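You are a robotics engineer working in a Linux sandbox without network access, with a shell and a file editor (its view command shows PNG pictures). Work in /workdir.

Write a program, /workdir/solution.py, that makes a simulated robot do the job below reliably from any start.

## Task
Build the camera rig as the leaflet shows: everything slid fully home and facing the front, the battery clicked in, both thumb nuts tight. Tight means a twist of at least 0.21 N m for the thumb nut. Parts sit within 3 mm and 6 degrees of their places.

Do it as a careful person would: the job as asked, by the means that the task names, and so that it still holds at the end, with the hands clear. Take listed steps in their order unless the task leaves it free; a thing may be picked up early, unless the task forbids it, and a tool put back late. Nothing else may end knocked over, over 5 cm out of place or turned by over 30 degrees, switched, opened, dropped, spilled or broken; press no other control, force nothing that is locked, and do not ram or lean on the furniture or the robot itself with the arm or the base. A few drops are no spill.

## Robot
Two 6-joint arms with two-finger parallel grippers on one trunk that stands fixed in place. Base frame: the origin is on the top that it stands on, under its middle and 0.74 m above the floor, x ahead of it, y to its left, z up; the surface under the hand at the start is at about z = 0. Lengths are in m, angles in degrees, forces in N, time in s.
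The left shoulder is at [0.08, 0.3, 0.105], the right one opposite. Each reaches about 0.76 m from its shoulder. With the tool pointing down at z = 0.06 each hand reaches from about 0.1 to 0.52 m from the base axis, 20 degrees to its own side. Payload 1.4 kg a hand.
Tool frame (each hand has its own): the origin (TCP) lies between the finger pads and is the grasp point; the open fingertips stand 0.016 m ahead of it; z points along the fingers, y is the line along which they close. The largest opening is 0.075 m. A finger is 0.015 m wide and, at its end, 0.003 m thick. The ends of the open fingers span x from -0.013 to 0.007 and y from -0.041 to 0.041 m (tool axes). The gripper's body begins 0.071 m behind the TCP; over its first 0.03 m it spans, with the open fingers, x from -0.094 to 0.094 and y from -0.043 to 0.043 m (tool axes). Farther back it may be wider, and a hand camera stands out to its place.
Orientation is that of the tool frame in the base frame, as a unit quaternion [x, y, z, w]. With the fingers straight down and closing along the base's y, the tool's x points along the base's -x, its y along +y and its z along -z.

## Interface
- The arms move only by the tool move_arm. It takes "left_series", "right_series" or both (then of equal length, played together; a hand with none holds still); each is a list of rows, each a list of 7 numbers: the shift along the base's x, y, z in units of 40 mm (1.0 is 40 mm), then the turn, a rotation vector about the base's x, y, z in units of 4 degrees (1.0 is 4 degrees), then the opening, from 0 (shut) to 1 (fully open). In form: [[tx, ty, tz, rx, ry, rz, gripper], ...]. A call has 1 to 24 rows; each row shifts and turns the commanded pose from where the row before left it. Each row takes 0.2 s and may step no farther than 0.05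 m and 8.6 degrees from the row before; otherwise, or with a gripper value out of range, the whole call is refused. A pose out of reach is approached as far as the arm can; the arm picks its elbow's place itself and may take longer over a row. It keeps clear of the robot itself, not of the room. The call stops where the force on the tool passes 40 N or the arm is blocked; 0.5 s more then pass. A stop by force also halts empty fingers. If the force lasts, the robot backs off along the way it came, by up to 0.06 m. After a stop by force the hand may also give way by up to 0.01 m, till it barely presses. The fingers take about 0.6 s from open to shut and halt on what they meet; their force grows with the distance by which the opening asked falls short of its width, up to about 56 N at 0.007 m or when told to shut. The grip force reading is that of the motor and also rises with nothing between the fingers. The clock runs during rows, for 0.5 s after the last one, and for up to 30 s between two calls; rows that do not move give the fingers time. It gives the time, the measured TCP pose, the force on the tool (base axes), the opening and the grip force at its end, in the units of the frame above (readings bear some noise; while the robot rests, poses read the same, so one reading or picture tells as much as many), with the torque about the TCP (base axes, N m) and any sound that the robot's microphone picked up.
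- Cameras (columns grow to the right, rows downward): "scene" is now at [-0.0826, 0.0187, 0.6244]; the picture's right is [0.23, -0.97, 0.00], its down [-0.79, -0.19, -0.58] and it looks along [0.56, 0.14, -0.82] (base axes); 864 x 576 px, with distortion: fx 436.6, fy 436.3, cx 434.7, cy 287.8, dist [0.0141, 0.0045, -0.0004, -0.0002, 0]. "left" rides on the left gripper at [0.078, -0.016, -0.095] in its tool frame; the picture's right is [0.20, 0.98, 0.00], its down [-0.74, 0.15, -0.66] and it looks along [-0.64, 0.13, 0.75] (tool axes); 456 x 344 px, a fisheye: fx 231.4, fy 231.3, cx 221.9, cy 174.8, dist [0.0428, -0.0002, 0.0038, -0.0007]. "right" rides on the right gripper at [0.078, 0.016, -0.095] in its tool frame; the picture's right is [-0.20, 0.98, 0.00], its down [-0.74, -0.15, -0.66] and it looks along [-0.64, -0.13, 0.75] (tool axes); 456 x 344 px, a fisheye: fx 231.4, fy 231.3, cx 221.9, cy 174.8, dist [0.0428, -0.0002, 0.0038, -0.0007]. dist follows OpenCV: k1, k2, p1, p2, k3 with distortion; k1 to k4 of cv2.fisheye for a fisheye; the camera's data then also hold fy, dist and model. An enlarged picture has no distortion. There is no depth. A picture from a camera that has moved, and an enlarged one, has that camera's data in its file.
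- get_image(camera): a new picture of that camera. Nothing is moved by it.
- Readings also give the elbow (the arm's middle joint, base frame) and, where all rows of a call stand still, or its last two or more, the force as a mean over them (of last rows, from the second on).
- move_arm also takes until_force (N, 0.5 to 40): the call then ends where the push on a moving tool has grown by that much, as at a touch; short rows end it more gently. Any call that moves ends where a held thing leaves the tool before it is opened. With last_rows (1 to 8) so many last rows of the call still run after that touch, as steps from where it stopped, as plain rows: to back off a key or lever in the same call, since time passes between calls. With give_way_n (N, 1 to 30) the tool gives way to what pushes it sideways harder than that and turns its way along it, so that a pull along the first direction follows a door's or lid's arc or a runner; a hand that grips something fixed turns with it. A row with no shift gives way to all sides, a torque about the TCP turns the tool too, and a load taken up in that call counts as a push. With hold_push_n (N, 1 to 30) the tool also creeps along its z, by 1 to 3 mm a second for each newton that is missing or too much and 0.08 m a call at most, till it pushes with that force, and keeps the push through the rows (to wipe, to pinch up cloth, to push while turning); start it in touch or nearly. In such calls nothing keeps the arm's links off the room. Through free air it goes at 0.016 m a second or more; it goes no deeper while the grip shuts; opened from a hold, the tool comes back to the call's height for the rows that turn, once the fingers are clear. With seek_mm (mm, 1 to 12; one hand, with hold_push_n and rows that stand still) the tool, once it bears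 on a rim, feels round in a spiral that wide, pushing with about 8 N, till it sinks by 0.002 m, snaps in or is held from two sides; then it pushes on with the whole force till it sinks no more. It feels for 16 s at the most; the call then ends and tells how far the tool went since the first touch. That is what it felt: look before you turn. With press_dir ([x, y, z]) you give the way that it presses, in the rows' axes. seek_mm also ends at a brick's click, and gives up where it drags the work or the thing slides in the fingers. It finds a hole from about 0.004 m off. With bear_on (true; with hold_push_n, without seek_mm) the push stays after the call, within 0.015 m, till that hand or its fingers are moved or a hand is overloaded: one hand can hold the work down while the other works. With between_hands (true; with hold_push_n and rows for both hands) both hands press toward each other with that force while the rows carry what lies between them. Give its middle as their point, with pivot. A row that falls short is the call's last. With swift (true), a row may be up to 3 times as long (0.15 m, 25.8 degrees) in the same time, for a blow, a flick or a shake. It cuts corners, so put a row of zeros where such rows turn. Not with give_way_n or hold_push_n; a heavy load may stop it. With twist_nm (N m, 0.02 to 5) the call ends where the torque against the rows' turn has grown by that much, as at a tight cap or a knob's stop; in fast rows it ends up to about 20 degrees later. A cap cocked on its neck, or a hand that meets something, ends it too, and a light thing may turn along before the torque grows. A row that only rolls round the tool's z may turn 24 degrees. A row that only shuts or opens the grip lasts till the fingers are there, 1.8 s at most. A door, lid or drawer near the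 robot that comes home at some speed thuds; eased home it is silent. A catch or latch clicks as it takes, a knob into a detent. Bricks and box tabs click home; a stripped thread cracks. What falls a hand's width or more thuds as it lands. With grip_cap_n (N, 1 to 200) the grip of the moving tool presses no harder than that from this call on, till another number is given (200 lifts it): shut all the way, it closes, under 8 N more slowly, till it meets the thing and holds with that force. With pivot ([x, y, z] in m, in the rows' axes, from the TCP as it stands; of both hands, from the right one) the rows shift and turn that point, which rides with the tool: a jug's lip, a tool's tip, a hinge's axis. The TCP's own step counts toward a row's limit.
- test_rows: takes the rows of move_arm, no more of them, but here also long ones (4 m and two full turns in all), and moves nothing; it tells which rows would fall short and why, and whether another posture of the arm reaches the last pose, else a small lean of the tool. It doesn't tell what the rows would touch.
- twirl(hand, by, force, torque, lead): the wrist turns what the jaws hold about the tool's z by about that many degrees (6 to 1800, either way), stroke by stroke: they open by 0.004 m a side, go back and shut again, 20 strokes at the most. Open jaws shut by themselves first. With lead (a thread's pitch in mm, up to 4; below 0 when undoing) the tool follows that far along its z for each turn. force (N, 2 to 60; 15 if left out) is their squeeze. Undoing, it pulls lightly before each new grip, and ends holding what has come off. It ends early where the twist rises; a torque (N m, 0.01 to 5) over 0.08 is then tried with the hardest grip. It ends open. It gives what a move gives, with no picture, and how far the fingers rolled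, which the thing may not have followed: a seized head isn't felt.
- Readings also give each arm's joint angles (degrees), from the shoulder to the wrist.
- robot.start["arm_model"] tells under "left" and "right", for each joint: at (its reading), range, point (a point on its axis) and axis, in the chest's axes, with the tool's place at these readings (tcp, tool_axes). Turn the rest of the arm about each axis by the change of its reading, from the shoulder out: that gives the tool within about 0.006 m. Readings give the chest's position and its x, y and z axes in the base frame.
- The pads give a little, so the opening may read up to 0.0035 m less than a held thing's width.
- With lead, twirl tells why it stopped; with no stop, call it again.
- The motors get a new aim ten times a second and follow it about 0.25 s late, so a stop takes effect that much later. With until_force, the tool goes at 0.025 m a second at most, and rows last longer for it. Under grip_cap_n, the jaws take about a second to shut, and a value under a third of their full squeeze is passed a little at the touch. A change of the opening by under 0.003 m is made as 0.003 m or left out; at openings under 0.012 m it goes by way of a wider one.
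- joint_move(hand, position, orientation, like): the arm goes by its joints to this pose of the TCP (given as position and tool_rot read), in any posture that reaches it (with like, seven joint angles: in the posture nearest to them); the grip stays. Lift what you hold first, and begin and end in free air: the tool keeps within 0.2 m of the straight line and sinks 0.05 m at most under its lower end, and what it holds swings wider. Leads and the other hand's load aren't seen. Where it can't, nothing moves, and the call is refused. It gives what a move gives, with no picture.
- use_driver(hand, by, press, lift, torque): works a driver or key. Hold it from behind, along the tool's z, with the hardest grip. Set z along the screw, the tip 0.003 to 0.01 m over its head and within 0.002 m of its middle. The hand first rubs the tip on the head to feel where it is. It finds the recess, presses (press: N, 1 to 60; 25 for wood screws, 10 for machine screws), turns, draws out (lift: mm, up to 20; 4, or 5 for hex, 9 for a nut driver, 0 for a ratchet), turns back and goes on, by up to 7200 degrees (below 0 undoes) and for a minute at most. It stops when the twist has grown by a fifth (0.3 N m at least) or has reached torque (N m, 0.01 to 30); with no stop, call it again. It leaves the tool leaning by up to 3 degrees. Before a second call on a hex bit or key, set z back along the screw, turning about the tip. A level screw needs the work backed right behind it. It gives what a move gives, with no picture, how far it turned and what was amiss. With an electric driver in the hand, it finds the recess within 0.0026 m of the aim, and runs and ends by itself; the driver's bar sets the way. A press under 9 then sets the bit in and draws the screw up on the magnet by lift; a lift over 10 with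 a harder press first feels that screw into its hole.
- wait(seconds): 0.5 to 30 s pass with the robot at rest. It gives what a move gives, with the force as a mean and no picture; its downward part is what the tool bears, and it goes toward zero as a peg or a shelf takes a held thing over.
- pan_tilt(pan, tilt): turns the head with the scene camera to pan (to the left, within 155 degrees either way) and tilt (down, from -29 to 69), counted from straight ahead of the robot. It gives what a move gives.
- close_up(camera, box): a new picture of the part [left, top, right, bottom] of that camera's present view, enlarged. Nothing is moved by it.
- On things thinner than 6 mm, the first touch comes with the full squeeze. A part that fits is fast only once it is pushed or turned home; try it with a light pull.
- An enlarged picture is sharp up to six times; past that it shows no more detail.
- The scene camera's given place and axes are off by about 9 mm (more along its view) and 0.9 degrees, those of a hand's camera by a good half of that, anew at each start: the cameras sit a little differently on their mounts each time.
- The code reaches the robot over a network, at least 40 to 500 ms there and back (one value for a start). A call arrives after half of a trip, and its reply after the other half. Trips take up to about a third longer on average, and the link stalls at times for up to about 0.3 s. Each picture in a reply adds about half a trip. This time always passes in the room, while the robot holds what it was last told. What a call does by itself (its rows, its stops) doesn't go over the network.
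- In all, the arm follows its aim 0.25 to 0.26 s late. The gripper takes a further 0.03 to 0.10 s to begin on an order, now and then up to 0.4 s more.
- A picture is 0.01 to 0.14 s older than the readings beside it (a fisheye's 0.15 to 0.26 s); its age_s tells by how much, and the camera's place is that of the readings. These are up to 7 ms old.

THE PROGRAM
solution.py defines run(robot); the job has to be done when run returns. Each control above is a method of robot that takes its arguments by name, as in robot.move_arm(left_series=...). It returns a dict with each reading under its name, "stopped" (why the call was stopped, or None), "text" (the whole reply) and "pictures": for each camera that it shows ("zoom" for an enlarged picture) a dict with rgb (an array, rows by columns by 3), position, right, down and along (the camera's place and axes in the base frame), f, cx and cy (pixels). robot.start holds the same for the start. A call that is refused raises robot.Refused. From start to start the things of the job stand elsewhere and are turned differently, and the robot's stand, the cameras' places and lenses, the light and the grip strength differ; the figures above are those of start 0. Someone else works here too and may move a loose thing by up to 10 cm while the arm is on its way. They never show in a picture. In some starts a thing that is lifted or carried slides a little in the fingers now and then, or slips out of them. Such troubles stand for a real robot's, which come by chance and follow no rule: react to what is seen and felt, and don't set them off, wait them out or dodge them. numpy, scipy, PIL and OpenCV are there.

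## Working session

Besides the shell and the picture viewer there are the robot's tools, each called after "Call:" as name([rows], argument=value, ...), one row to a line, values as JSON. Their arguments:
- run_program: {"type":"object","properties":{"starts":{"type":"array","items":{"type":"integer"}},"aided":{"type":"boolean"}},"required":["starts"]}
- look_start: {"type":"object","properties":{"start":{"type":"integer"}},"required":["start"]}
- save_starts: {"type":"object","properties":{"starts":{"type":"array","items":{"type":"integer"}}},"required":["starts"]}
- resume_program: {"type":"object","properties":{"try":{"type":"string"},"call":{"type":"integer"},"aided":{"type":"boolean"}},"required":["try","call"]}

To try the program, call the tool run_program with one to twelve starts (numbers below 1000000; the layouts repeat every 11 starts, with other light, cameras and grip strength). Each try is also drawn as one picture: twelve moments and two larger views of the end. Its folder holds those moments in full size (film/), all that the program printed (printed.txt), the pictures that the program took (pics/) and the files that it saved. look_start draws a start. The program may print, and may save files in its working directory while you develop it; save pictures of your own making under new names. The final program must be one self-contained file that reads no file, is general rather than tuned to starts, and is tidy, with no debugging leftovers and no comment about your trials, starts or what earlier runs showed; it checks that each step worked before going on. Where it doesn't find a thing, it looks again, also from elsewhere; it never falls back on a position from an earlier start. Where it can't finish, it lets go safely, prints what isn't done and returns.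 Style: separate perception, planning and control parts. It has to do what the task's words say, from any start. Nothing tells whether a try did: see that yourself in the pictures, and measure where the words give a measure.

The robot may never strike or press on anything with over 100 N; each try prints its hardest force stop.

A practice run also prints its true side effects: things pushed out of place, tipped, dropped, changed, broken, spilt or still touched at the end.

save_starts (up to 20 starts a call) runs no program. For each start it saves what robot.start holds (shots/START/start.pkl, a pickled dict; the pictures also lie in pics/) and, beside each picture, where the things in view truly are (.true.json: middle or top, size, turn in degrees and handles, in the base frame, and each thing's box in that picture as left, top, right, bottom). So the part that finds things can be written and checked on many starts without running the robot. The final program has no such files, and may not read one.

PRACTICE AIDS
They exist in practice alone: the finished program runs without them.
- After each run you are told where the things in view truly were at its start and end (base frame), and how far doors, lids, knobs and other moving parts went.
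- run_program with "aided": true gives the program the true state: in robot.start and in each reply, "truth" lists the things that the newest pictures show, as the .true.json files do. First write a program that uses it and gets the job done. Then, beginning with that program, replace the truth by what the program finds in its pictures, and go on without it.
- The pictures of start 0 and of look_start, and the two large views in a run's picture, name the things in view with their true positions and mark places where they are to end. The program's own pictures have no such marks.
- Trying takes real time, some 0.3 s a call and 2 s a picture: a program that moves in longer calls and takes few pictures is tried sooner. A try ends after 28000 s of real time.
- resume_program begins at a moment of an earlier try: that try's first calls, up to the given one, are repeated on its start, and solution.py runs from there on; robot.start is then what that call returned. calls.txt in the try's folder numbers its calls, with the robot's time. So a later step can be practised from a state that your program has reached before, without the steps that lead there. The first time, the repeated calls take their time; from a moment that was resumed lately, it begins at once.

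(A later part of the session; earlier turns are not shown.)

```bash
cd /workdir; cat src/f_xfinder.py src/g_paths.py src/h_looks.py
```

```text
# =====================================================================================
# Perception: finding the things that are astray
# =====================================================================================

IN_HOLDER = shift(z=5 * MM)


def resting_turns(kind):
    """The turns in which a thing can lie on the table, but for its symmetries."""
    model, symmetries = MODELS[kind], symmetries_of(kind)[:, :3, :3]
    middle, planes = model.skin(7 * MM).mean((0, 1)), ConvexHull(model.corners).equations
    heights = -(planes[:, :3] @ middle + planes[:, 3])
    downs = []
    for i in np.argsort(heights):
        stable = (planes[:, :3] @ (middle + heights[i] * planes[i, :3]) + planes[:, 3]).max() < 0.3 * MM
        if stable and all((symmetries @ down @ planes[i, :3]).max() < math.cos(20 * DEG) for down in downs):
            downs.append(planes[i, :3])
    return [Rotation.align_vectors([-Z], [down])[0].as_matrix() for down in downs]


def symmetries_of(kind):
    if kind in HANDLINGS:
        return HANDLINGS[kind].symmetries
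    return spins(Z, (0, 0, 0), 2 if kind.endswith("holder") else 1)


def alike(kind, A, B, angle):
    """Whether two poses show a thing in about the same place and way."""
    model = MODELS[kind]
    cosine = (np.trace(A[:3, :3].T @ B[:3, :3] @ symmetries_of(kind)[:, :3, :3], axis1=1, axis2=2).max() - 1) / 2
    return cosine > math.cos(angle) and np.linalg.norm(apply(A, model.centre) - apply(B, model.centre)) < angle * model.radius


def suppose(frame, model, parent, local, shift_mm, yaw_deg, firm):
    """Puts a frame at a pose that is doubtful along the table; a firm one is sure in its height and tilt."""
    tilt = 0.1 if firm else 3.0
    frame.place(parent, local, np.zeros(6))
    frame.loosen(spread_of([shift_mm, shift_mm, 0.15 if firm else 1.5], [tilt, tilt, yaw_deg]),
                 pose(model.centre, frame.pose()[:3, :3].T))


class Trial(NamedTuple):
    """A guess that has been fitted to a picture."""
    body: Body
    guess: Guess
    sighting: Sighting
    evidence: float


class Finder:
    """Guesses from full pictures where things are, and tries the guesses on enlarged ones."""

    PROMISING, CONVINCING, FITTING, SURE = 0.2, 0.2, 0.75, 8.0
    FIELD = np.array([(x, y, 0.02) for x in np.arange(-0.04, 0.85, 0.04) for y in np.arange(-0.84, 0.85, 0.04)])

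    def __init__(self, world):
        self.world, self.patterns = world, {}
        self.probe = Frame(world.belief, None, np.eye(4), np.zeros(6))
        self.unseen = np.ones(len(self.FIELD))

    def within_reach(self, points, slack):
        bases = np.array([arm.kinematics.base for arm in self.world.arms])
        away = np.linalg.norm((points[:, None] - bases)[..., :2], axis=2).min(1)
        return (away < 0.8 + slack) & (away > 0.11 - slack) & (points[:, 0] > -0.1)

    def shape_of(self, body):
        """The name of the model by which a thing is searched."""
        filter_ = self.world.the("filter")
        return "filled_holder" if body.kind == "holder" and filter_.astray and not filter_.tumbled else body.kind

    def patterns_of(self, body):
        shape = self.shape_of(body)
        if (shape, body.tumbled) not in self.patterns:
            if shape not in HANDLINGS:
                poses = [np.eye(4)]
            else:
                poses = [rest(shape, R) for R in (resting_turns(shape) if body.tumbled else HANDLINGS[shape].rests)]
            repeats = [np.isclose(symmetries_of(shape)[:, :3, :3] @ T[2, :3] @ T[2, :3], 1, atol=0.01).sum() for T in poses]
            self.patterns[shape, body.tumbled] = [Pattern(MODELS[shape], T, 360 // count if count < 3 else 1)
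                                                  for T, count in zip(poses, repeats)]
        return self.patterns[shape, body.tumbled]

    def guesses(self, body, view, camera_pose, allowed):
        found = [guess for pattern in self.patterns_of(body) for guess in pattern.search(view, camera_pose, allowed)]
        return sorted(found, key=lambda guess: -guess.score)

    def plausible(self, body, T, camera, eye):
        """Whether a thing could stand at a pose, and would show from an eye."""
        world, model = self.world, MODELS[self.shape_of(body)]
        points = apply(T, model.skin(14 * MM)[:, ::2].reshape(-1, 3))
        if body.kind == "easel":
            stand = apply(inv(T), world.the("stand").centre())
            return T[:3, 1] @ T[:3, 3] > 0 and -0.5 < stand[1] < -0.12 and abs(stand[0]) < 0.3
        centre = apply(T, model.centre)
        if any(kind == body.kind and np.linalg.norm(place - centre) < 0.02 for kind, place in world.mistakes):
            return False
        if not self.within_reach(centre[None], 0.01)[0]:
            return False
        for other in world.known():
            if (other.model.distance(apply(inv(other.pose()), points)) < 0).mean() > 0.12:
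                return False
        return T[:, 3] @ world.wall > 0.07 and unhidden(world.screens(camera), eye, points).mean() > 0.5

    def try_pose(self, view, camera, model, parent, T, firm):
        suppose(self.probe, model, parent, T, 2.5, 6 if parent is None else 2, firm)
        return Sighting(self.world, view, camera, self.probe, [(model, np.eye(4))])

    def trials(self, body, view, camera, centre):
        """The fits of the likeliest poses of a thing round a point, and of the best one turned about."""
        shape = self.shape_of(body)
        model, chosen = MODELS[shape], []

        def near(points, slack):
            return np.linalg.norm((points - centre)[:, :2], axis=1) < 0.02 + 0.2 * model.radius + slack

        def add(guess):
            if not any(alike(shape, guess.pose, other.pose, 25 * DEG) for other in chosen):
                chosen.append(guess)

        guesses = self.guesses(body, view, camera.pose(), near)
        for guess in guesses[:200]:
            if guess.score > 0.6 * guesses[0].score and len(chosen) < 3 + 4 * body.tumbled:
                add(guess)
        if chosen:
            middle = pose(apply(chosen[0].pose, model.centre))
            add(chosen[0]._replace(pose=middle @ turn(Z, math.pi) @ inv(middle) @ chosen[0].pose))
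        chosen = [guess for guess in chosen if self.plausible(body, guess.pose, camera, camera.pose()[:3, 3])]
        sightings = [self.try_pose(view, camera, model, None, guess.pose, not body.tumbled) for guess in chosen]
        return [Trial(body, guess, sighting, sighting.evidence) for guess, sighting in zip(chosen, sightings) if sighting.shown]

    def accept(self, trial, rivals):
        world, body = self.world, trial.body
        filled = self.shape_of(body) != body.kind
        suppose(body, body.model, None, trial.guess.pose, 40, 20, not body.tumbled)
        trial.sighting.believe(body)
        body.astray, body.joint = False, None
        body.certainty = min([trial.evidence - rival.evidence for rival in rivals] + [2 * self.SURE])
        body.found_from = None if body.kind in ("stand", "easel") else trial.sighting.camera.pose()[:3, 3]
        if filled:
            filter_ = world.the("filter")
            filter_.place(body, IN_HOLDER, spread_of([0.7, 0.4, 0.4], [0.7, 0.3, 0.5]))
            filter_.attach(None)
            filter_.astray, filter_.certainty = False, body.certainty

    def examine(self, camera, bodies, centre, bias=None):
        """Decides by an enlarged picture which of some things stands at a point, and how.

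        A bias is a pose and the evidence that there is for it already.
        """
        view = self.world.picture(camera, centre, max(body.model.radius for body in bodies) + 0.025)
        trials = [trial for body in bodies for trial in self.trials(body, view, camera, centre)]
        if bias is not None:
            trials = [trial._replace(evidence=trial.evidence + bias[1] * alike(trial.body.kind, trial.guess.pose, bias[0], 45 * DEG))
                      for trial in trials]
        best = max(trials, key=lambda trial: trial.evidence, default=None)
        if best is None or best.guess.score < self.CONVINCING or best.sighting.score < self.FITTING:
            return False
        self.accept(best, [trial for trial in trials if trial.body is not best.body
                           or not alike(best.body.kind, trial.guess.pose, best.guess.pose, 45 * DEG)])
        return True

    def reconsider(self, camera, body):
        """Weighs once more which way a thing faces."""
        body.astray, found_from = True, body.found_from
        self.examine(camera, [body], body.centre(), (body.pose(), body.certainty))
        body.astray, body.found_from = False, found_from

    def recall(self, camera, body):
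        """Looks for a missed thing where it was, farther home on its host, and for the filter in its holder."""
        places = [(body.parent, body.local)]
        if body.joint is not None:
            places += [(body.parent, body.joint.at(short * MM)) for short in {0, body.joint.last_stretch}]
        if body.kind == "filter" and not self.world.the("holder").astray:
            places.append((self.world.the("holder"), IN_HOLDER))
        best = None
        for parent, local in places:
            centre = apply(local if parent is None else parent.pose() @ local, body.model.centre)
            if camera is self.world.scene or camera.sees(centre, 30):
                view = self.world.picture(camera, centre, body.model.radius + 0.025)
                sighting = self.try_pose(view, camera, body.model, parent, local, not body.tumbled)
                if sighting.shown and sighting.score > 0.85 and (best is None or sighting.evidence > best[0].evidence):
                    best = sighting, parent, local
        if best is not None:
            suppose(body, body.model, *best[1:], 5, 5, not body.tumbled)
            best[0].believe(body)
            body.attach(None if body.joint is None else body.parent)
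            body.astray = False

    def search(self, camera, shots, bodies):
        """Searches full pictures, each given with its camera's pose, for some missed things."""
        for body in bodies:
            if body.was_seen():
                self.recall(camera, body)
        leads = [(guess, body.kind, T[:3, 3]) for body in {body.kind: body for body in bodies if body.astray}.values()
                 for view, T in shots for guess in self.guesses(body, view, T, self.within_reach)[:100]
                 if guess.score > self.PROMISING]
        leads.sort(key=lambda lead: (lead[1] != "stand", lead[1] != "easel", -lead[0].score))
        centres = np.array([apply(guess.pose, MODELS[kind].centre) for guess, kind, _ in leads]).reshape(-1, 3)
        open_, failures = np.ones(len(leads), bool), dict.fromkeys(INVENTORY, 0)
        for i, (guess, kind, eye) in enumerate(leads):
            wanted = {body.kind: body for body in bodies if body.astray}
            if not (open_[i] and kind in wanted and failures[kind] < 5):
                continue
            close = np.linalg.norm((centres - centres[i])[:, :2], axis=1) < 0.015 + 0.2 * MODELS[kind].radius
            kinds = {leads[j][1] for j in np.flatnonzero(close & open_) if leads[j][0].score > 0.6 * guess.score}
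            open_ &= ~(close & np.array([lead[1] == kind and np.array_equal(lead[2], eye) for lead in leads]))
            if self.plausible(wanted[kind], guess.pose, camera, eye):
                open_ &= ~(close & np.array([lead[1] in kinds for lead in leads]))
                failures[kind] += not self.examine(camera, [wanted[other] for other in sorted(kinds & set(wanted))], centres[i])
        for view, T in shots:
            local = apply(inv(T), self.FIELD)
            shown = view.shows(view.project(local), 15) & (local[:, 2] > 0.05)
            shown &= np.linalg.norm(local, axis=1) < 2.3 * T[2, 3]
            self.unseen[shown & unhidden(self.world.screens(camera), T[:3, 3], self.FIELD)] *= 0.15

    def check(self, view, camera, bodies):
        """Refines things by a full picture; those that neither it nor an enlarged one shows in their places are missed."""
        world = self.world
        for body in bodies:
            if camera.sees(body.centre(), 20) and not body.astray:
                if body.found_from is not None:
                    self.bear_out(camera, body)
                    continue
                sighting = world.observe(view, camera, body)
                if sighting.shown and not sighting.good and sighting.length > 3 * body.model.radius:
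                    sighting = world.look_at(camera, body)
                    if sighting.shown and not sighting.good:
                        world.lose(body)

    def bear_out(self, camera, body):
        """Tries whether a thing that was found from one side shows from another, too."""
        world, centre = self.world, body.centre()
        if unit(camera.pose()[:3, 3] - centre) @ unit(body.found_from - centre) < math.cos(20 * DEG):
            view = world.picture(camera, centre, body.model.radius + 0.025)
            sighting = world.best_sighting(view, camera, body)
            if sighting.shown and sighting.length > 3 * body.model.radius:
                if sighting.score > 0.72:
                    sighting.believe(body)
                    body.found_from = None
                    world.on_table.append(centre[:2])
                elif sighting.score < 0.6:
                    world.lose(body)

    def prospects(self):
        """How likely each point of the field is to show something that is missed."""
        world, likely = self.world, np.zeros(len(self.FIELD))
        for body in world.missing():
            middle, width = (body.centre(), 0.1) if body.was_seen() else (world.the("stand").centre(), 0.45)
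            likely += 1 / (1 + (np.linalg.norm((self.FIELD - middle)[:, :2], axis=1) / width) ** 8)
        for body in world.known():
            likely *= body.model.box_distance(apply(inv(body.pose()), self.FIELD * [1, 1, 0])) > 0.01
        return likely * self.unseen * self.within_reach(self.FIELD, 0) * (self.FIELD @ world.wall[:3] + world.wall[3] > 0.15)


# =====================================================================================
# Planning: free space and paths
# =====================================================================================

LEVERS = np.array([0.5, 0.5, 0.42, 0.27, 0.2, 0.14])
FAR = 0.05


def stride(a, b):
    """About how far the hand travels between two postures."""
    return np.linalg.norm((b - a) * LEVERS, axis=-1)


def between(a, b, step):
    return a + np.linspace(0, 1, int(stride(a, b) / step) + 2)[:, None] * (b - a)


def distance_field(model, T):
    """The distance of points from a placed model; it is rough beyond `within`."""
    back = inv(T)

    def distance(points, within):
        local = apply(back, points)
        found = model.box_distance(local)
        near = found < within
        if near.any():
            found[near] = model.distance(local[near])
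        return found

    return distance


class Space:
    """Tells how far an arm, with a given opening and load, stays from everything else."""

    def __init__(self, arm, obstacles, wall, opening, load=None):
        self.arm, self.wall = arm, wall
        self.obstacles = [(distance_field(model, T), apply(T, model.centre), model.radius) for model, T in obstacles]
        parts = [(finger.skin(7 * MM) + side * opening / 2 * Y, 0.0) for side, finger in zip(SIDES, FINGERS)]
        parts.append((PALMS[arm.hand].skin(14 * MM), 4 * MM))
        if load is not None:
            parts.append((apply(load[1], load[0].skin(7 * MM)), 0.0))
        self.points = np.vstack([points for points, _ in parts])
        self.pads = np.concatenate([np.full(len(points), pad) for points, pad in parts])
        self.centres = (self.points.min(1) + self.points.max(1)) / 2
        self.radii = np.linalg.norm(self.points - self.centres[:, None], axis=2).max(1) + self.pads
        counts = (0, 6, 2, 6, 2, 2)
        self.bead_limb = np.repeat(np.arange(6), counts)
        self.bead_share = np.concatenate([(np.arange(n) + 1) / n for n in counts if n])[:, None]
        self.bead_radii = Kinematics.LIMB_RADII[self.bead_limb] + 5 * MM

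    def narrow(self, gaps, tools, centres, distance):
        """Lowers the gaps to those that the hand and its load leave to a distance field."""
        rough = distance(centres, gaps.max() + self.radii) - self.radii
        postures, groups = np.nonzero(rough < gaps[:, None])
        if len(postures):
            points = self.points[groups] @ tools[postures, :3, :3].transpose(0, 2, 1) + tools[postures, None, :3, 3]
            np.minimum.at(gaps, postures, distance(points, gaps.max() + 4 * MM).min(1) - self.pads[groups])

    def height(self, q):
        """About how far the hand and its load stay above the table."""
        tools = self.arm.true_tool(q)
        return (tools[:, 2, :3] @ self.centres.T - 0.5 * self.radii).min(1) + tools[:, 2, 3]

    def clearance(self, q, far=FAR):
        """The smallest gap in each posture (n, 6), or `far` where it is wider."""
        tools, read = self.arm.true_tool(q), self.arm.kinematics.tool(q)
        centres, read_centres = [self.centres @ T[:, :3, :3].transpose(0, 2, 1) + T[:, None, :3, 3] for T in (tools, read)]
        limbs = self.arm.kinematics.limbs(q)
        beads = limbs[:, self.bead_limb, 0] * (1 - self.bead_share) + limbs[:, self.bead_limb, 1] * self.bead_share
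        everything = np.concatenate([beads, centres], 1).reshape(-1, 3)
        low, high = everything.min(0), everything.max(0)
        fields = [lambda points, _: points[..., 2], lambda points, _: points @ self.wall[:3] + self.wall[3]]
        fields += [field for field, middle, radius in self.obstacles
                   if np.linalg.norm(middle - np.clip(middle, low, high)) < radius + far + 0.06]
        gaps = np.full(len(q), far)
        for distance in fields:
            np.minimum(gaps, (distance(beads, far + 0.06) - self.bead_radii).min(1), out=gaps)
            self.narrow(gaps, tools, centres, distance)
        for zone in KEEP_OUT:
            self.narrow(gaps, read, read_centres, distance_field(zone, np.eye(4)))
        for limb in (0, 1):
            start, along = limbs[:, None, limb, 0], limbs[:, None, limb, 1] - limbs[:, None, limb, 0]
            share = np.clip(((centres - start) * along).sum(2) / (along * along).sum(2), 0, 1)[..., None]
            own = np.linalg.norm(centres - start - share * along, axis=2) - Kinematics.LIMB_RADII[limb]
            np.minimum(gaps, (own - 0.7 * self.radii).min(1), out=gaps)
        return gaps


class Router:
    """Finds a way between two postures that keeps a gap to everything and a height above the table."""

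    def __init__(self, space, start, goal, wanted, height):
        self.space, self.kinematics, self.wanted, self.height = space, space.arm.kinematics, wanted, height
        self.ends = np.array([start, goal])
        self.end_gaps, self.end_heights = space.clearance(self.ends), space.height(self.ends)
        self.outreach = min(0.09, self.kinematics.outreach(self.ends).min() - 0.01)
        self.random = np.random.default_rng(1)

    def allowed(self, q):
        """Whether postures keep the gap and the height; both shrink toward the two ends to what these have."""
        away = stride(q[:, None], self.ends)
        gap = np.minimum(self.wanted, (np.minimum(self.end_gaps, 0.7 * self.end_gaps) - MM + 0.1 * away).min(1))
        height = np.minimum(self.height, (self.end_heights - 0.01 + 0.4 * away).min(1))
        return ((self.space.clearance(q, self.wanted + MM) > gap) & (self.space.height(q) > height)
                & (self.kinematics.outreach(q) > self.outreach))

    def free(self, a, b):
        return all(self.allowed(between(a, b, step)).all() for step in (0.08, 0.012))

    def stops(self, count, width):
        """Free postures: above and behind both ends, and all round the straight way."""
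        tools = self.kinematics.tool(self.ends)[self.random.integers(0, 2, count)]
        up, back = self.random.uniform(0, 0.15, (2, count, 1))
        tools[:, :3, 3] += up * Z - back * tools[:, :3, 2]
        raised = self.kinematics.solve(tools)[0]
        along = self.ends[0] + self.random.uniform(-0.1, 1.1, (count, 1)) * (self.ends[1] - self.ends[0])
        along += width * self.random.uniform(0, 1, (count, 1)) * (self.random.normal(size=(count, 6)) - [0, 0.8, 0, 0, 0, 0])
        q = np.clip(np.vstack([raised, along]), self.kinematics.low + 3 * DEG, self.kinematics.high - 3 * DEG)
        q = q[self.allowed(q)]
        return q[np.argsort(stride(q[:, None], self.ends).sum(1) * self.random.uniform(1, 1.3, len(q)))]

    def find(self):
        if self.free(*self.ends):
            return list(self.ends)
        trees = [[self.ends[0]]], [[self.ends[1]]]
        for width in (0.4, 0.7, 1.0, 1.4):
            for stop in self.stops(25, width):
                joined = []
                for tree in trees:
                    nearest = sorted(tree[1:], key=lambda way: stride(way[-1], stop))[:2]
                    way = next((way for way in tree[:1] + nearest if self.free(way[-1], stop)), None)
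                    if way:
                        tree.append(way + [stop])
                        joined.append(way)
                if len(joined) == 2:
                    return self.shorten(joined[0] + [stop] + joined[1][::-1])
        return None

    def shorten(self, way):
        for i in range(len(way) - 2, 0, -1):
            if self.free(way[i - 1], way[i + 1]):
                del way[i]
        return way


# =====================================================================================
# Planning: where to look from
# =====================================================================================

def plan_lookout(world, arms, points, weights, distance, gap, subject=None, earlier=()):
    """An arm, and a posture high in free air, from which its camera sees the most of some points.

    They are best seen from about the given distance, and not from the side of an earlier eye.
    """
    random, options = np.random.default_rng([world.setbacks, len(earlier), len(points)]), []
    heaviest = np.argsort(-weights)[:120]
    points, weights = points[heaviest], weights[heaviest] / weights[heaviest].sum()
    middle = weights @ points
    for arm in arms:
        limits = np.array([110, 180, 180, 180, 50, 110]) * DEG
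        low, high = np.maximum(arm.kinematics.low + 10 * DEG, -limits), np.minimum(arm.kinematics.high - 10 * DEG, limits)
        q = random.uniform(low, high, (40000, 6))
        tools = arm.true_tool(q)
        fits = (tools[:, 2, 3] > 0.15) & (tools[:, 2, 3] < 0.35) & (tools[:, 2, 2] < 0) & (arm.kinematics.outreach(q) > 0.12)
        q, tools = q[fits], tools[fits]
        cameras = tools @ arm.camera.local
        ways = points - cameras[:, None, :3, 3]
        lengths = np.linalg.norm(ways, axis=2)
        ways /= lengths[..., None]
        ahead = unit(cameras[:, :3, 2] - 0.15 * cameras[:, :3, 1])
        worth = np.clip(((ways @ ahead[..., None])[..., 0] - 0.78) / 0.1, 0, 1) * (ways[..., 2] < -0.45) * (ways[..., 2] > -0.97)
        worth *= weights / (1 + (lengths / distance) ** 4)
        for eye in earlier:
            worth *= np.clip(np.linalg.norm(unit(cameras[:, :3, 3] - middle) - unit(eye - middle), axis=1) / 0.7, 0.05, 1)[:, None]
        worth /= (1 + 0.3 * stride(arm.q, q))[:, None]
        space = Space(arm, world.obstacles_when_parked(arm, []), world.wall, WIDEST)
        best = np.argsort(-worth.sum(1))[:400]
        best = best[space.height(q[best]) > 0.15][:200]
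        screens = [(body.model, body.pose()) for body in world.known() if body is not subject] + [(POLE, np.eye(4))]
        for i in best[space.clearance(q[best], gap + MM) > gap][:20] if len(best) else ():
            fingers = [(model, tools[i] @ local) for model, local in arm.hand_pieces(WIDEST)[:2]]
            options.append((worth[i] @ unhidden(screens + fingers, cameras[i, :3, 3], points), arm, q[i]))
    return [option[1:] for option in sorted(options, key=lambda option: -option[0]) if option[0] > 0]


def plan_overlook(space, tool):
    """A posture above a tool's pose, clear of the things on the table if that can be had."""
    arm = space.arm
    inward = unit((arm.kinematics.base - tool[:3, 3]) * [1, 1, 0])
    rise = max(0.0, 0.125 - space.height(arm.posture_for(tool[None])[0])[0])
    postures, costs = [], []
    for share, nearer in itertools.product((1.0, 0.7, 0.4, 0.0), (0.0, 0.04, 0.08)):
        q = arm.posture_for(pose(share * rise * Z + nearer * inward) @ tool)[0]
        postures.append(np.clip(q, arm.kinematics.low + 4 * DEG, arm.kinematics.high - 4 * DEG))
        costs.append(0.05 * (1 - share) + 0.2 * nearer + 0.2 * stride(q, postures[-1]) + 0.3 * max(0.0, 35 * DEG - q[2]))
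    postures = np.array(postures)
    return postures[(np.array(costs) - 3 * space.clearance(postures, 0.025)).argmin()]
```

```bash
cd /workdir; cat src/d_vision.py; cat dev/hooks.py; cat dev/m10.py; cat dev/c1.py; cat dev/t4.py
```

```text
# =====================================================================================
# Perception: fitting models to the edges in pictures
# =====================================================================================

class View:
    """A picture with its lens and with the camera's place as the robot gives it."""

    def __init__(self, picture, camera):
        self.camera, self.rgb = camera, np.asarray(picture["rgb"])
        axes = np.array([picture["right"], picture["down"], picture["along"]], float).T
        self.given = pose(picture["position"], Rotation.from_matrix(axes).as_matrix())
        self.f = float(picture["f"])
        self.scale = np.array([self.f, picture.get("fy", self.f)], float)
        self.centre = np.array([picture["cx"], picture["cy"]], float)
        self.lens, self.dist = picture.get("model"), picture.get("dist")
        self.size = np.array(self.rgb.shape[1::-1])
        self._levels = []

    def project(self, points):
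        """Pixels of points given in the camera's own axes."""
        z = points[..., 2:]
        if self.lens == "fisheye":
            radius = np.linalg.norm(points[..., :2], axis=-1, keepdims=True) + 1e-12
            angle = np.minimum(np.arctan2(radius, z), 1.5)
            flat = points[..., :2] / radius * angle * np.polyval([*self.dist[::-1], 1], angle ** 2)
        else:
            flat = points[..., :2] / np.maximum(z, 1e-3)
            if self.lens is not None:
                k1, k2, p1, p2, k3 = self.dist
                square = (flat ** 2).sum(-1, keepdims=True)
                skew = 2 * flat * (flat @ [p2, p1])[..., None] + square * [p2, p1]
                flat = flat * np.polyval([k3, k2, k1, 1], square) + skew
        return flat * self.scale + self.centre

    def shows(self, pixels, border=2.0):
        inside = ((pixels > border) & (pixels < self.size - 1 - border)).all(-1)
        if self.lens == "fisheye":
            inside &= np.linalg.norm(pixels - self.centre, axis=-1) < 1.08 * self.f - border
        return inside

    def level(self, n):
        """The picture's log colours, halved n times."""
        if not self._levels:
            self._levels.append(np.log(cv2.GaussianBlur(self.rgb.astype(np.float32), (0, 0), 0.7) + DARK_FLOOR))
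        while len(self._levels) <= n:
            self._levels.append(cv2.pyrDown(self._levels[-1]))
        return self._levels[n]

    def sample(self, pixels, n=0):
        """Log colours at pixels (..., 2) of the full picture."""
        at = (pixels / 2 ** n).astype(np.float32).reshape(len(pixels), -1, 2)
        found = cv2.remap(self.level(n), at, None, cv2.INTER_LINEAR, borderMode=cv2.BORDER_REPLICATE)
        return found.reshape(pixels.shape[:-1] + (3,))


DARK_FLOOR = 12.0


def trace(models, poses, eye, rays):
    """What rays from an eye hit first: distances, normals, log colours and the models' numbers."""
    t = np.where(rays[:, 2] < -1e-3, -(eye[2] + 0.3 * MM) / np.minimum(rays[:, 2], -1e-3), np.inf)
    normals, which = np.tile(Z, (len(rays), 1)), np.full(len(rays), -1)
    colours = np.where(t[:, None] < 1.2, np.array(TABLE_COLOUR, float), np.nan)
    for i, (model, T) in enumerate(zip(models, poses)):
        back = np.linalg.inv(T)
        ways = rays @ back[:3, :3].T
        stretch = np.linalg.norm(ways, axis=1)
        hit, normal, solid = model.cast(apply(back, eye), ways / stretch[:, None])
        first = hit / stretch < t
        t[first], which[first] = hit[first] / stretch[first], i
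        normals[first], colours[first] = unit(normal[first] @ back[:3, :3]), model.colours[solid[first]]
    return t, normals, np.log(colours + DARK_FLOOR), which


def unhidden(screens, eye, points):
    """Whether nothing of some placed models stands between an eye and points."""
    return trace(*zip(*screens), eye, unit(points - eye))[0] > np.linalg.norm(points - eye, axis=1) - 2 * MM


class Edges:
    """The edge points of some models that one view should show."""

    def __init__(self, view, camera, models, poses, wanted, spacing, limit=260):
        eye, to_camera = camera[:3, 3], inv(camera)
        found = [(np.zeros((0, 3)),) * 3 + (np.zeros(0, int), np.zeros(0))]
        for i in wanted:
            T = poses[i]
            sharp, points, tangents = models[i].outline(apply(np.linalg.inv(T), eye))
            sharp, points, tangents = apply(T, sharp), apply(T, points), tangents @ T[:3, :3].T
            local = apply(to_camera, points)
            pixels = view.project(local)
            length = np.linalg.norm(view.project(local + Model.STEP * tangents @ camera[:3, :3]) - pixels, axis=1)
            length *= view.shows(pixels, 4) & (local[:, 2] > 0.02)
            gap = max(spacing, length.sum() / (2 * limit))
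            keep = np.flatnonzero(np.diff(np.floor(np.cumsum(np.minimum(length / gap, 1))), prepend=0) > 0)
            found.append((sharp[keep], points[keep], tangents[keep], np.full(len(keep), i),
                          Model.STEP * np.maximum(1, gap / length[keep])))
        sharp, points, tangents, body, span = [np.concatenate(column) for column in zip(*found)]
        distance = np.linalg.norm(sharp - eye, axis=1)
        rays = unit(sharp - eye)
        across = unit(np.cross(rays, tangents))
        offset = across * (0.25 * MM / distance[:, None])
        t, normals, colours, which = [a.reshape((2, len(rays)) + a.shape[1:]) for a in
                                      trace(models, poses, eye, unit(np.vstack([rays + offset, rays - offset])))]
        slack = 0.5 * MM + 0.6 * MM / np.maximum(np.abs((normals * rays).sum(-1)), 0.06)
        step = colours[0] - colours[1]
        bend = (normals[0] * normals[1]).sum(1) < 0.9
        jump = np.minimum(t.max(0), 9) - np.minimum(t.min(0), 9) > 2 * MM + slack.max(0)
        paint = np.nan_to_num(np.abs(step).max(1), nan=1) > 0.2
        keep = ((t > distance - slack).all(0) & ((which == body) & (t < distance + slack)).any(0)
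                & (bend | jump | paint))
        self.view, self.points, self.body, self.span = view, points[keep], body[keep], span[keep]
        self.step, self.distance, across = np.nan_to_num(step[keep]), distance[keep], across[keep]
        self.plain = (~paint & ~bend)[keep]
        local = apply(to_camera, self.points)
        self.pixels = view.project(local)
        slopes = np.stack([view.project(local + 1e-5 * axis) - self.pixels for axis in camera[:3, :3]], 2) / 1e-5
        along = unit((slopes @ tangents[keep, :, None])[..., 0])
        self.normals = along[:, ::-1] * [1, -1]
        self.normals *= np.sign((self.normals * (slopes @ across[..., None])[..., 0]).sum(1))[:, None]
        self.gradient = (self.normals[:, None] @ slopes)[:, 0]

    def peaks(self, level, reach, count=5):
        """The picture's edges across each point: their offsets in pixels and how well they suit it (0 to 1)."""
        size = 2 ** level
        offsets = np.arange(-reach - 2, reach + 3) * size
        along = self.normals[:, ::-1] * [1, -1]
        pixels = (self.pixels[:, None, None] + offsets[:, None, None] * self.normals[:, None, None]
                  + (np.arange(-2, 3) * 1.3 * size)[:, None] * along[:, None, None])
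        colours = self.view.sample(pixels, level)
        slope = colours[:, 2:] - colours[:, :-2]
        mean = slope.mean(2)
        light = mean.mean(2)
        expected_light = self.step.mean(1, keepdims=True)
        expected_hue = self.step - expected_light
        wrong_way = (np.abs(expected_light) > 0.7) & (light * expected_light < 0)
        grey = np.abs(light) * np.where(wrong_way, 0.15, 1.0)
        hue = np.maximum(((mean - light[..., None]) * unit(expected_hue)[:, None]).sum(2), 0)
        coloured = np.linalg.norm(expected_hue, axis=1, keepdims=True) > 0.3
        strength = np.where(coloured, 0.8 * hue + 0.03 * grey, grey)
        skew = np.abs((colours[:, 1:-1, 3:] - colours[:, 1:-1, :2]).mean((2, 3))) * 0.5
        before, here, after = strength[:, :-2], strength[:, 1:-1], strength[:, 2:]
        weight = here ** 2 / (here ** 2 + 0.03 ** 2 + (1.5 * skew[:, 1:-1]) ** 2)
        weight *= 0.6 + 0.4 * here / (here + 0.15)
        weight *= (here > before) & (here >= after) & self.view.shows(pixels[:, 2:-2, 2], size)
        between = np.clip(0.5 * (before - after) / np.minimum(before - 2 * here + after, -1e-9), -0.5, 0.5)
        best = np.argsort(-weight, axis=1)[:, :count]
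        return (np.take_along_axis(offsets[2:-2] + between * size, best, 1),
                np.take_along_axis(weight, best, 1))


class Fit:
    """Finds the unknowns that make models lie on the edges of pictures.

    place(x) gives the cameras' poses and the bodies' poses; x has a normal prior.
    Only the wanted bodies are fitted, the others just hide them.
    """

    def __init__(self, views, models, wanted, place, covariance, start=None):
        self.views, self.models, self.wanted, self.place = views, models, list(wanted), place
        self.prior = np.linalg.inv(covariance)
        self.x = np.zeros(len(covariance)) if start is None else np.array(start, float)
        self.covariance = covariance
        self.random = np.random.default_rng(0)
        self.support, self.length, self.score = {}, {}, 0.0

    def motions(self):
        """Poses of cameras and bodies, and their twists per unknown."""
        cameras, poses = self.place(self.x)
        frames = np.array([*cameras, *poses])
        twists = np.zeros((len(frames), 6, len(self.x)))
        back = np.linalg.inv(frames)
        for k in range(len(self.x)):
            moved = self.place(self.x + 1e-6 * np.eye(len(self.x))[k])
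            change = (np.array([*moved[0], *moved[1]]) - frames) @ back / 1e-6
            twists[:, :, k] = change[:, [0, 1, 2, 2, 0, 1], [3, 3, 3, 1, 2, 0]]
        return cameras, poses, twists[:len(cameras)], twists[len(cameras):]

    def measure(self, spread, spacing):
        """Edge candidates for all model points, searched as far as the covariance `spread` lets them stray."""
        cameras, poses, camera_twists, body_twists = self.motions()
        rows = []
        for view, camera, camera_twist in zip(self.views, cameras, camera_twists):
            edges = Edges(view, camera, self.models, poses, self.wanted, spacing)
            if not len(edges.points):
                continue
            lever = np.hstack([edges.gradient, np.cross(edges.points, edges.gradient)])
            slopes = (lever[:, None] @ (body_twists[edges.body] - camera_twist))[:, 0]
            stray = 2.5 * np.percentile(np.sqrt(((slopes @ spread) * slopes).sum(1)), 85) + 3
            level = int(np.clip(np.ceil(np.log2(stray / 22)), 0, 3))
            offsets, weights = edges.peaks(level, int(min(stray / 2 ** level, 30)) + 1, 6)
            per_metre = np.linalg.norm(edges.gradient, axis=1)
            noise = np.hypot(0.8 * 2 ** level, 0.25 * MM * per_metre)
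            worth = np.minimum(edges.span / (6 * MM), 1) * np.where(edges.plain, 0.4, 1.0)
            rows.append((slopes / noise[:, None], offsets / noise[:, None], weights, worth, edges.body, edges.span))
        return [np.concatenate(column) for column in zip(*rows)] if rows else None

    def search(self, slopes, offsets, weights, worth, spread):
        """The best step within the spread, by sifting random steps."""
        pick = self.random.permutation(len(slopes))[:350]
        share = worth[pick] * worth.sum() / worth[pick].sum()
        slopes, half = slopes[pick].astype(np.float32), 80
        grid = np.arange(-half, half + 1) / 2
        row = (np.arange(len(pick)) * len(grid) + half)[None]
        root = np.linalg.cholesky(spread + 1e-14 * np.eye(len(spread)))
        steps = self.random.normal(size=(2500, len(spread))) @ root.T * 1.1
        for width, stride in ((2.2, 0.45), (1.8, 0.3), (1.5, 0.2), (1.3, 0.12), (1.1, 0.07), (1.0, 0.04)):
            table = (weights[pick, :, None] * np.exp(-0.5 * ((grid - offsets[pick, :, None]) / width) ** 2)).max(1)
            table = (np.log(0.25 + table) * share[:, None]).astype(np.float32).ravel()
            index = np.clip(np.rint(2 * steps.astype(np.float32) @ slopes.T), -half, half).astype(np.int32)
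            total = self.x + steps
            value = table[index + row].sum(1) - 0.5 * ((total @ self.prior) * total).sum(1)
            best = steps[np.argsort(-value)[:40]]
            fresh = self.random.normal(size=(800, len(spread))) @ root.T * stride * self.random.uniform(0.2, 1, (800, 1))
            mates = best[self.random.integers(0, 40, (2, 800))]
            fresh += (mates[0] - mates[1]) * self.random.uniform(0, 0.8, (800, 1))
            steps = np.vstack([best, np.tile(best, (20, 1)) + fresh])
        return best[0]

    def settle(self, step, slopes, offsets, weights, worth, body, span):
        for width in (2.0, 1.6, 1.3, 1.1, 1.0, 1.0, 1.0):
            near = weights * np.exp(-0.5 * ((offsets - (slopes @ step)[:, None]) / width) ** 2)
            trust = near / (near.sum(1, keepdims=True) + 0.25) * worth[:, None]
            information = slopes.T @ (slopes * trust.sum(1)[:, None]) + self.prior
            step = np.linalg.solve(information, slopes.T @ (trust * offsets).sum(1) - self.prior @ self.x)
        self.x, self.covariance = self.x + step, np.linalg.inv(information)
        match = near.max(1)
        for i in self.wanted:
            mine = body == i
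            self.length[i] = span[mine].sum()
            self.support[i] = (match * worth)[mine].sum() / (worth[mine].sum() + 1e-9)
        self.score = (np.log(0.25 + match) * worth).sum() / worth.sum() - math.log(0.25)

    def run(self, spread=None, searches=2, spacing=5.0):
        spread = self.covariance if spread is None else spread
        for round_ in range(searches + 2):
            found = self.measure(spread, spacing)
            if found is None:
                self.support, self.length = {i: 0.0 for i in self.wanted}, {i: 0.0 for i in self.wanted}
                break
            step = self.search(*found[:4], spread) if round_ < searches else np.zeros(len(self.x))
            self.settle(step, *found)
            narrowed = spread / 9 + self.covariance
            spread = narrowed if round_ + 1 < searches else 2 * self.covariance
        return self


# ---- development hooks ----
import pickle, io, os, sys, time, json
np.set_printoptions(precision=2, suppress=True, linewidth=200)
class Counted:
    def __init__(s, robot, n=0): s.r = robot; s.n = n; s.start = robot.start; s.Refused = robot.Refused; s.truth = {}; s.last = None
    def __getattr__(s, name):
        f = getattr(s.r, name)
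        def g(**k):
            r = f(**k); s.n += 1; s.last = r
            if r.get('truth'): s.truth = r['truth']
            if name != 'close_up' and name != 'get_image':
                t = r.get('text', '')
                extra = [l for l in t.split('\n') if any(w in l.lower() for w in ('sound', 'heard', 'click', 'thud', 'slip', 'short'))]
                if extra: say('   text:', ' | '.join(extra)[:300])
            return r
        return g
ROBOT = None
LOG = open('log.txt', 'w')
def fmt(a):
    if isinstance(a, np.ndarray) and a.shape == (6,): return '[' + ' '.join(f'{v:.1f}' for v in a / spread_of(1, 1)) + ']'
    if isinstance(a, (float, np.floating)): return f'{a:.4g}'
    return str(a)
def say(*a): LOG.write(f'{ROBOT.n if ROBOT else 0} ' + ' '.join(map(fmt, a)) + '\n'); LOG.flush()
def spy(cls, name, after):
    f = getattr(cls, name) if isinstance(cls, type) else globals()[name]
    def g(*a, **k):
        r = f(*a, **k); t = after(r, *a, **k)
        if t is not None: say(f'  {name}', *t)
        return r
    if isinstance(cls, type): setattr(cls, name, g)
    else: globals()[name] = g
def mis(s):
    a, b, c = s.misfit(); return f'short {a/MM:.1f} beside {b/MM:.1f} turn {c/DEG:.1f}'
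def frc(s): return np.round(s.host.pose()[:3, :3].T @ s.driver.force, 0)
def tiperr(s): return np.round((apply(s.body.pose_in(s.host), s.tips) - apply(s.joint.at(0), s.tips)) / MM, 1).tolist()
for _c in (Fitting, Shoeing): spy(_c, 'goes_in', lambda r, s, a: (a, r, tiperr(s), frc(s), f'w {s.arm.width/MM:.1f}'))
spy(Fitting, 'approach', lambda r, s: (tiperr(s), 'doubt', np.sqrt(np.diag(s.body.doubt(s.host)))))
spy(Fitting, 'wiggle', lambda r, s, *a: (float(a[0]), mis(s), frc(s), f'w {s.arm.width/MM:.1f}'))
spy(Fitting, 'slide_to', lambda r, s, *a: ('   ', mis(s), frc(s)))
spy(Fitting, 'advance', lambda r, s: (mis(s),))
spy(Sleeving, 'sight', lambda r, s, c: (s.joint.name, r, mis(s), f'askew {s.askew()/MM:.1f}'))
spy(Fitting, 'sight', lambda r, s, c: (s.joint.name, r, mis(s)))
spy(Fitting, 'has_shifted', lambda r, s: (r,) if r else None)
spy(Fitting, 'regrasp', lambda r, s, *a: (mis(s), f'w {s.arm.width/MM:.1f}'))
spy(Screwing, 'twist', lambda r, s, a: (f'{r:.2f} h {s.short()/MM:.1f} w {s.arm.width/MM:.1f}',))
spy(Driver, 'home_in', lambda r, s, g, o, m, *t: (f'{m()/MM:.2f}',))
spy(Handler, 'reach', lambda r, s, b, h, *a: (pose_twist(inv(b.pose() @ h.tool()) @ h.arm.tool.pose()),))
spy(Handler, 'seize', lambda r, s, b, h, *a: None if b.joint else (f'{h.arm.width/MM:.1f}/{h.grasp.pinch.width}', ROBOT.last[h.arm.hand + '_grasp_force']))
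spy(Handler, 'check_load', lambda r, s, a: (pose_twist(inv(a.load.grasp.pads()) @ inv(a.load.local) @ pose(a.load.grasp.pinch.contact())),))
def describe(leg):
    if leg is None: return 'NONE'
    T = leg.body.pose() @ leg.pick.tool()
    return f"{leg.body.kind} {leg.pick.arm.hand[0]}{leg.pick.grasp.pinch.centre}{'S'*leg.pick.grasp.skewed}{np.arccos(-T[2,2])/DEG:.0f}deg cost {leg.cost:.1f} " + ('PASS' if leg.taker else 'seat' if leg.goal is None else f'put {leg.goal[:2,3].round(2)}')
spy(None, 'plan_leg', lambda r, *a: (describe(r),))
spy(None, 'plan_stroke', lambda r, *a: (r and (r[0].hand, round(np.arccos(-r[1].tool[2, 2]) / DEG), 6 * len(r[2]) - 6),))
_learn = Driver.learn
def _l(s, start):
    with open('follow.pkl', 'ab') as f: pickle.dump(dict(hand=s.arm.hand, start=start, q=s.arm.q, miss=s.command - s.lean * s.friction - s.bearing(s.arm.q) - s.arm.q, lean=s.lean.copy(), friction=s.friction.copy(), load=s.arm.load and s.arm.load.kind), f)
    _learn(s, start)
Driver.learn = _l
_send = Driver.send
def _sd(s, commands, **o):
    c0 = s.command
    try: _send(s, commands, **o)
    except Trouble as t:
        if 'stopped' in str(t): say('   SEND from', np.round(c0 / DEG).tolist(), 'to', np.round(commands[-1] / DEG).tolist(), len(commands), 'at', np.round(s.arm.q / DEG).tolist(), s.force)
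        raise
Driver.send = _sd
_tr = Trouble.__init__
def _t(s, *a): _tr(s, *a); say('TROUBLE', *a)
Trouble.__init__ = _t
SHARED = {**{'M' + k: v for k, v in MODELS.items()}, **{'H' + k: v for k, v in HANDLINGS.items()}}
class P(pickle.Pickler):
    def persistent_id(s, o):
        if isinstance(o, Counted): return 'robot'
        if isinstance(o, type) and globals().get(o.__name__) is o and o.__module__ == World.__module__: return 'C' + o.__name__
        if isinstance(o, (Model, Handling)): return next(k for k, v in SHARED.items() if v is o)
class U(pickle.Unpickler):
    def persistent_load(s, k): return ROBOT if k == 'robot' else globals()[k[1:]] if k[0] == 'C' else SHARED[k]
Scout.__getstate__ = lambda s: {k: v for k, v in s.__dict__.items() if k != 'start'}
Finder.__getstate__ = lambda s: {**s.__dict__, 'patterns': {}}
def _gs(s): return {**s.__dict__, 'rgb': None, 'ov': None, '_levels': []}
View.__getstate__ = _gs
def save(state, tag):
    with open(f'state_{tag.replace(" ", "_")}.pkl', 'wb') as f: pickle.dump(ROBOT.n, f); P(f).dump(state)
    say('SAVED', tag)
def load(path):
    with open(path, 'rb') as f: ROBOT.n = pickle.load(f); return U(f).load()
_init = Sighting.__init__
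SHOTS = [0]
def _sight(s, world, view, camera, frame, pieces, leeway=0.0):
    _init(s, world, view, camera, frame, pieces, leeway)
    s.view, s.name = view, getattr(frame, 'kind', 'tool')
    if s.length > 0 and CFG.get('draw', 1):
        cams, poses = s.fit.place(s.fit.x); s.px = Edges(view, cams[0], s.fit.models, poses, s.fit.wanted, 3, 1500).pixels
Sighting.__init__ = _sight
def _seen(s, w, view, camera, body, tell=True):
    if s.length > 0 and CFG.get('draw', 1):
        if not hasattr(view, 'ov'): view.ov = (255 * (view.rgb[:, :, ::-1] / 255.) ** .6).astype('u1').copy(); view.n = ROBOT.n
        for x, y in np.rint(s.px).astype(int):
            if 0 <= y < view.ov.shape[0] and 0 <= x < view.ov.shape[1]: view.ov[y, x] = (255, 0, 255) if s.good else (0, 255, 255)
        cv2.imwrite(f'ov{view.n:04d}.jpg', view.ov, [1, 88])
    if s.length > 0 and tell: say('     see', camera.name[0], s.name, f'{s.score:.2f} {s.length*1e3:.0f}mm', s.fit.x, 'WIDE' * (np.ndim(s.leeway) > 0) + ('' if s.good else ' BAD' if s.shown else ' few'))
spy(World, 'best_sighting', _seen)
def _dump(s, w, view, camera, body):
    if body.kind == CFG.get('dump') and s.shown:
        with open(f'dump{ROBOT.n:04d}.pkl', 'wb') as f: pickle.dump(ROBOT.n, f); P(f).dump((w, view, camera, body, cv2.imencode('.jpg', view.rgb, [1, 97])[1]))
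spy(World, 'best_sighting', _dump)
spy(Finder, 'bear_out', lambda r, s, c, b: (b.kind, 'lost' if b.astray else 'ok' if b.found_from is None else 'open'))
def kind_of(n): return {'leaflet': 'easel'}.get(n.split()[-1], n.split()[-1])
def layout_of(robot):
    tr = robot.start['truth']; tr = tr['things'] if isinstance(tr, dict) else tr
    st = next(t for t in tr if 'stand' in t['name'])
    lay = min(LAYOUTS.values(), key=lambda l: np.linalg.norm(np.array(l[0]['centre']) - st['centre']))
    out = []
    for t in lay:
        n = kind_of(t['name']); T = flat_pose(*t['centre'][:2], t['yaw'] * DEG, .005 if n == 'filter' else 0)
        out.append((n, T @ rest(n, LYING) if t['tilt'] else T))
    return out
def truth_world(robot, w=None):
    w = w or World(robot)
    for n, T in layout_of(robot):
        b = next(b for b in w.missing() if b.kind == n); suppose(b, b.model, None, T, 1.5, 1, True); b.astray = False; b.certainty = 99; w.on_table.append(T[:2, 3])
    return w
TRUE = []
def off(kind, T):
    if not TRUE: return ''
    k = kind.replace('filled_', ''); m = MODELS[k]
    U = min((U for n, U in TRUE if n == k), key=lambda U: np.linalg.norm(apply(U, m.centre) - apply(T, m.centre)))
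    d = np.linalg.norm(apply(U, m.centre) - apply(T, m.centre)) / MM; a = min(pose_gap(T @ S, U)[1] for S in symmetries_of(k)) / DEG
    return f'{"T" if d < 20 and a < 12 else "R" if d < 20 else "F"}{d:.0f}/{a:.0f}'
def _trials(r, s, body, view, camera, centre):
    if CFG.get('draw', 1) and r:
        best = max(r, key=lambda t: t.evidence).sighting; best.name = body.kind; _seen(best, s.world, view, camera, body, False)
    return (camera.name[0], body.kind, ' '.join(f'[{off(body.kind, t.guess.pose)} g{t.guess.score:.2f} f{t.sighting.score:.2f} e{t.evidence:.0f}]' for t in r))
spy(Finder, 'trials', _trials)
spy(Finder, 'accept', lambda r, s, t, rv: (t.body.kind, off(t.body.kind, t.body.pose()), f'cert {t.body.certainty:.0f}', t.body.centre()))
spy(Finder, 'recall', lambda r, s, c, b: (b.kind, not b.astray))
spy(Finder, 'search', lambda r, s, c, *a: (c.name, 'missing', [b.kind for b in s.world.missing()], f'cpu {time.process_time():.0f}'))
spy(World, 'lose', lambda r, s, b: (b.kind,))
spy(Scout, 'go_to_lookout', lambda r, s, l: (len(l), r and r.hand, r and r.tool.pose()[:3, 3]))
spy(Scout, 'overlook', lambda r, s, b, h: (r,))
spy(Scout, 'calibrate', lambda r, s, a: (a.hand, np.round(a.links.errors[:6] / DEG, 1).tolist()))
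import traceback
_persist = Job.persist
def _p(s, action, attempts):
    def act():
        try: action()
        except Trouble: raise
        except Exception: say('CRASH', traceback.format_exc()); raise
    return _persist(s, act, attempts)
Job.persist = _p
def truth_of(body):
    tr = ROBOT.truth; tr = tr['things'] if isinstance(tr, dict) else tr
    c = [t for t in tr if kind_of(t['name']) == body.kind]
    return min(c, key=lambda t: np.linalg.norm(body.centre() - t['centre'])) if c else None
JOB = []
def presave(cls, name):
    f = getattr(cls, name)
    def g(s, *a):
        if JOB: save(JOB[0], f'{name}{ROBOT.n}')
        return f(s, *a)
    setattr(cls, name, g)
presave(Latching, 'click'); presave(Screwing, 'tighten')
spy(Driver, 'bear_down', lambda r, s, f, p: (s.arm.hand, f, (s.arm.q / DEG).round().tolist(), s.heard))
def peek(s):
    if not CFG.get('peek'): return ''
    ROBOT.get_image(camera=s.arm.hand)
    out = []
    for b in (s.body, s.host):
        t = truth_of(b); out.append(None if t is None else (np.round(np.array(t['centre']) * 1e3, 1).tolist(), t.get('yaw')))
    return f'TRUE {out} belief {(s.body.centre() * 1e3).round(1)}'
spy(Fitting, 'push', lambda r, s, *a: (peek(s),) if CFG.get('peek') else None)
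spy(Sleeving, 'move_in', lambda r, s, *a: (tiperr(s), frc(s), f'w {s.arm.width/MM:.1f}'))
spy(Sleeving, 'study', lambda r, s, *a: (tiperr(s), np.sqrt(np.diag(s.body.doubt(s.host)))[:3] ))
spy(Driver, 'close_to', lambda r, s, o: (f'{o/MM:.1f} -> {s.arm.width/MM:.1f}',))
class Stop(BaseException): pass
_fit = Job.fit
def _f(s, joint, tol):
    if s.fitting is None and (s.done or ['start'])[-1] not in s.__dict__.setdefault('saved', []):
        s.saved.append((s.done or ['start'])[-1]); save(s, s.saved[-1])
        if CFG.get('until') == s.saved[-1]: raise Stop
    say('=====', joint.name, f'cpu {time.process_time():.0f}', time.strftime('%H:%M:%S'))
    if s.world.setbacks > CFG.get('setbacks', 99): raise Stop
    _fit(s, joint, tol)
Job.fit = _f
def run(robot):
    global ROBOT
    ROBOT = Counted(robot)
    if 'state' in CFG: job = load('/workdir/runs/' + CFG['state'])
    else:
        if robot.start.get('truth'): TRUE.extend(layout_of(robot))
        job = Job(ROBOT)
    JOB.append(job)
    try:
        if 'state' in CFG: job.scout.start = lambda: None
        if CFG.get('until') == 'found':
            job.persist(job.scout.start, 1); job.persist(lambda: job.scout.find_missing(8), 1); say('END', [f'{b.kind[:4]} {off(b.kind, b.pose())} c{b.certainty:.0f}' for b in job.world.known()], 'MISSING', [b.kind for b in job.world.missing()])
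        else: job.run()
    except Stop: pass
    say('FINISHED', job.done, f'cpu {time.process_time():.0f}', time.strftime('%H:%M:%S'))
import sys; sys.path.insert(0,'/workdir/dev')
exec(open('dev/env.py').read())
import pickle, json
CFG={}; LAYOUTS=json.load(open('dev/layouts.json'))
os.chdir('/tmp'); exec(open('/workdir/dev/hooks.py').read()); os.chdir('/workdir')
class Dummy: start=None; Refused=Exception
ROBOT=Counted(Dummy())
CFG['draw']=0
def pic_of(d): return dict(d['pic'],rgb=cv2.imdecode(d['pic']['jpg'],1))
def offline(run):
    S,D=pickle.load(open(f'runs/{run}/data.pkl','rb')); r=Dummy(); r.start=S; return Counted(r),D
def set_arms(w,d):
    for a,q,p in zip(w.arms,d['q'],d['play']):
        a.tool.fade(stride(a.q,q)); a.links.read(q); a.links.play=p; a.q=q
RUNS=[f'033_start{n}' for n in [110,*range(100,110),9]]
exec(open('/workdir/dev/c1.py').read())
import time
r,D=offline(RUNS[0])
def laid(lay):
    w=World(r)
    for t in lay:
        n = kind_of(t['name']); T = flat_pose(*t['centre'][:2], t['yaw'] * DEG, .005 if n == 'filter' else 0)
        b = next(b for b in w.missing() if b.kind == n); suppose(b, b.model, None, T @ rest(n, LYING) if t['tilt'] else T, 1.5, 1, True); b.astray=False; w.on_table.append(T[:2,3])
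    return w
def build(w,n):
    for j in JOINTS[:n]:
        b=next(b for b in w.bodies if b.kind==j.kind and b.joint is None); b.place(w.the(j.host), j.at(0), np.zeros(6)); b.joint=j
    return b
if __name__=='__main__' and len(sys.argv)>1:
  for k,lay in LAYOUTS.items():
    for n in (7,8):
        w=laid(lay); b=build(w,n); j=JOINTS[n-1]; axis=w.the('stand').pose()@j.at(7*MM)
        t0=time.time(); p=plan_stroke(w,b,axis)
        if p is None: print(k,n,None); continue
        arm,g,angles=p
        T=np.array([axis@turn(Z,a)@g.tool for a in angles[[0,len(angles)//2,-1]]])
        q,room=arm.posture_for(T); rb=arm.posture_for(T@shift(z=-.03))[1]
        print(k,n,arm.hand,'r %.2f'%np.linalg.norm((axis[:3,3]-arm.kinematics.base)[:2]),'lean',round(np.arccos(-g.tool[2,2])/DEG),'arc',round(np.ptp(angles)/DEG),(q/DEG).round().astype(int).tolist(),(rb/DEG).round(),f'{time.time()-t0:.1f}s')
```

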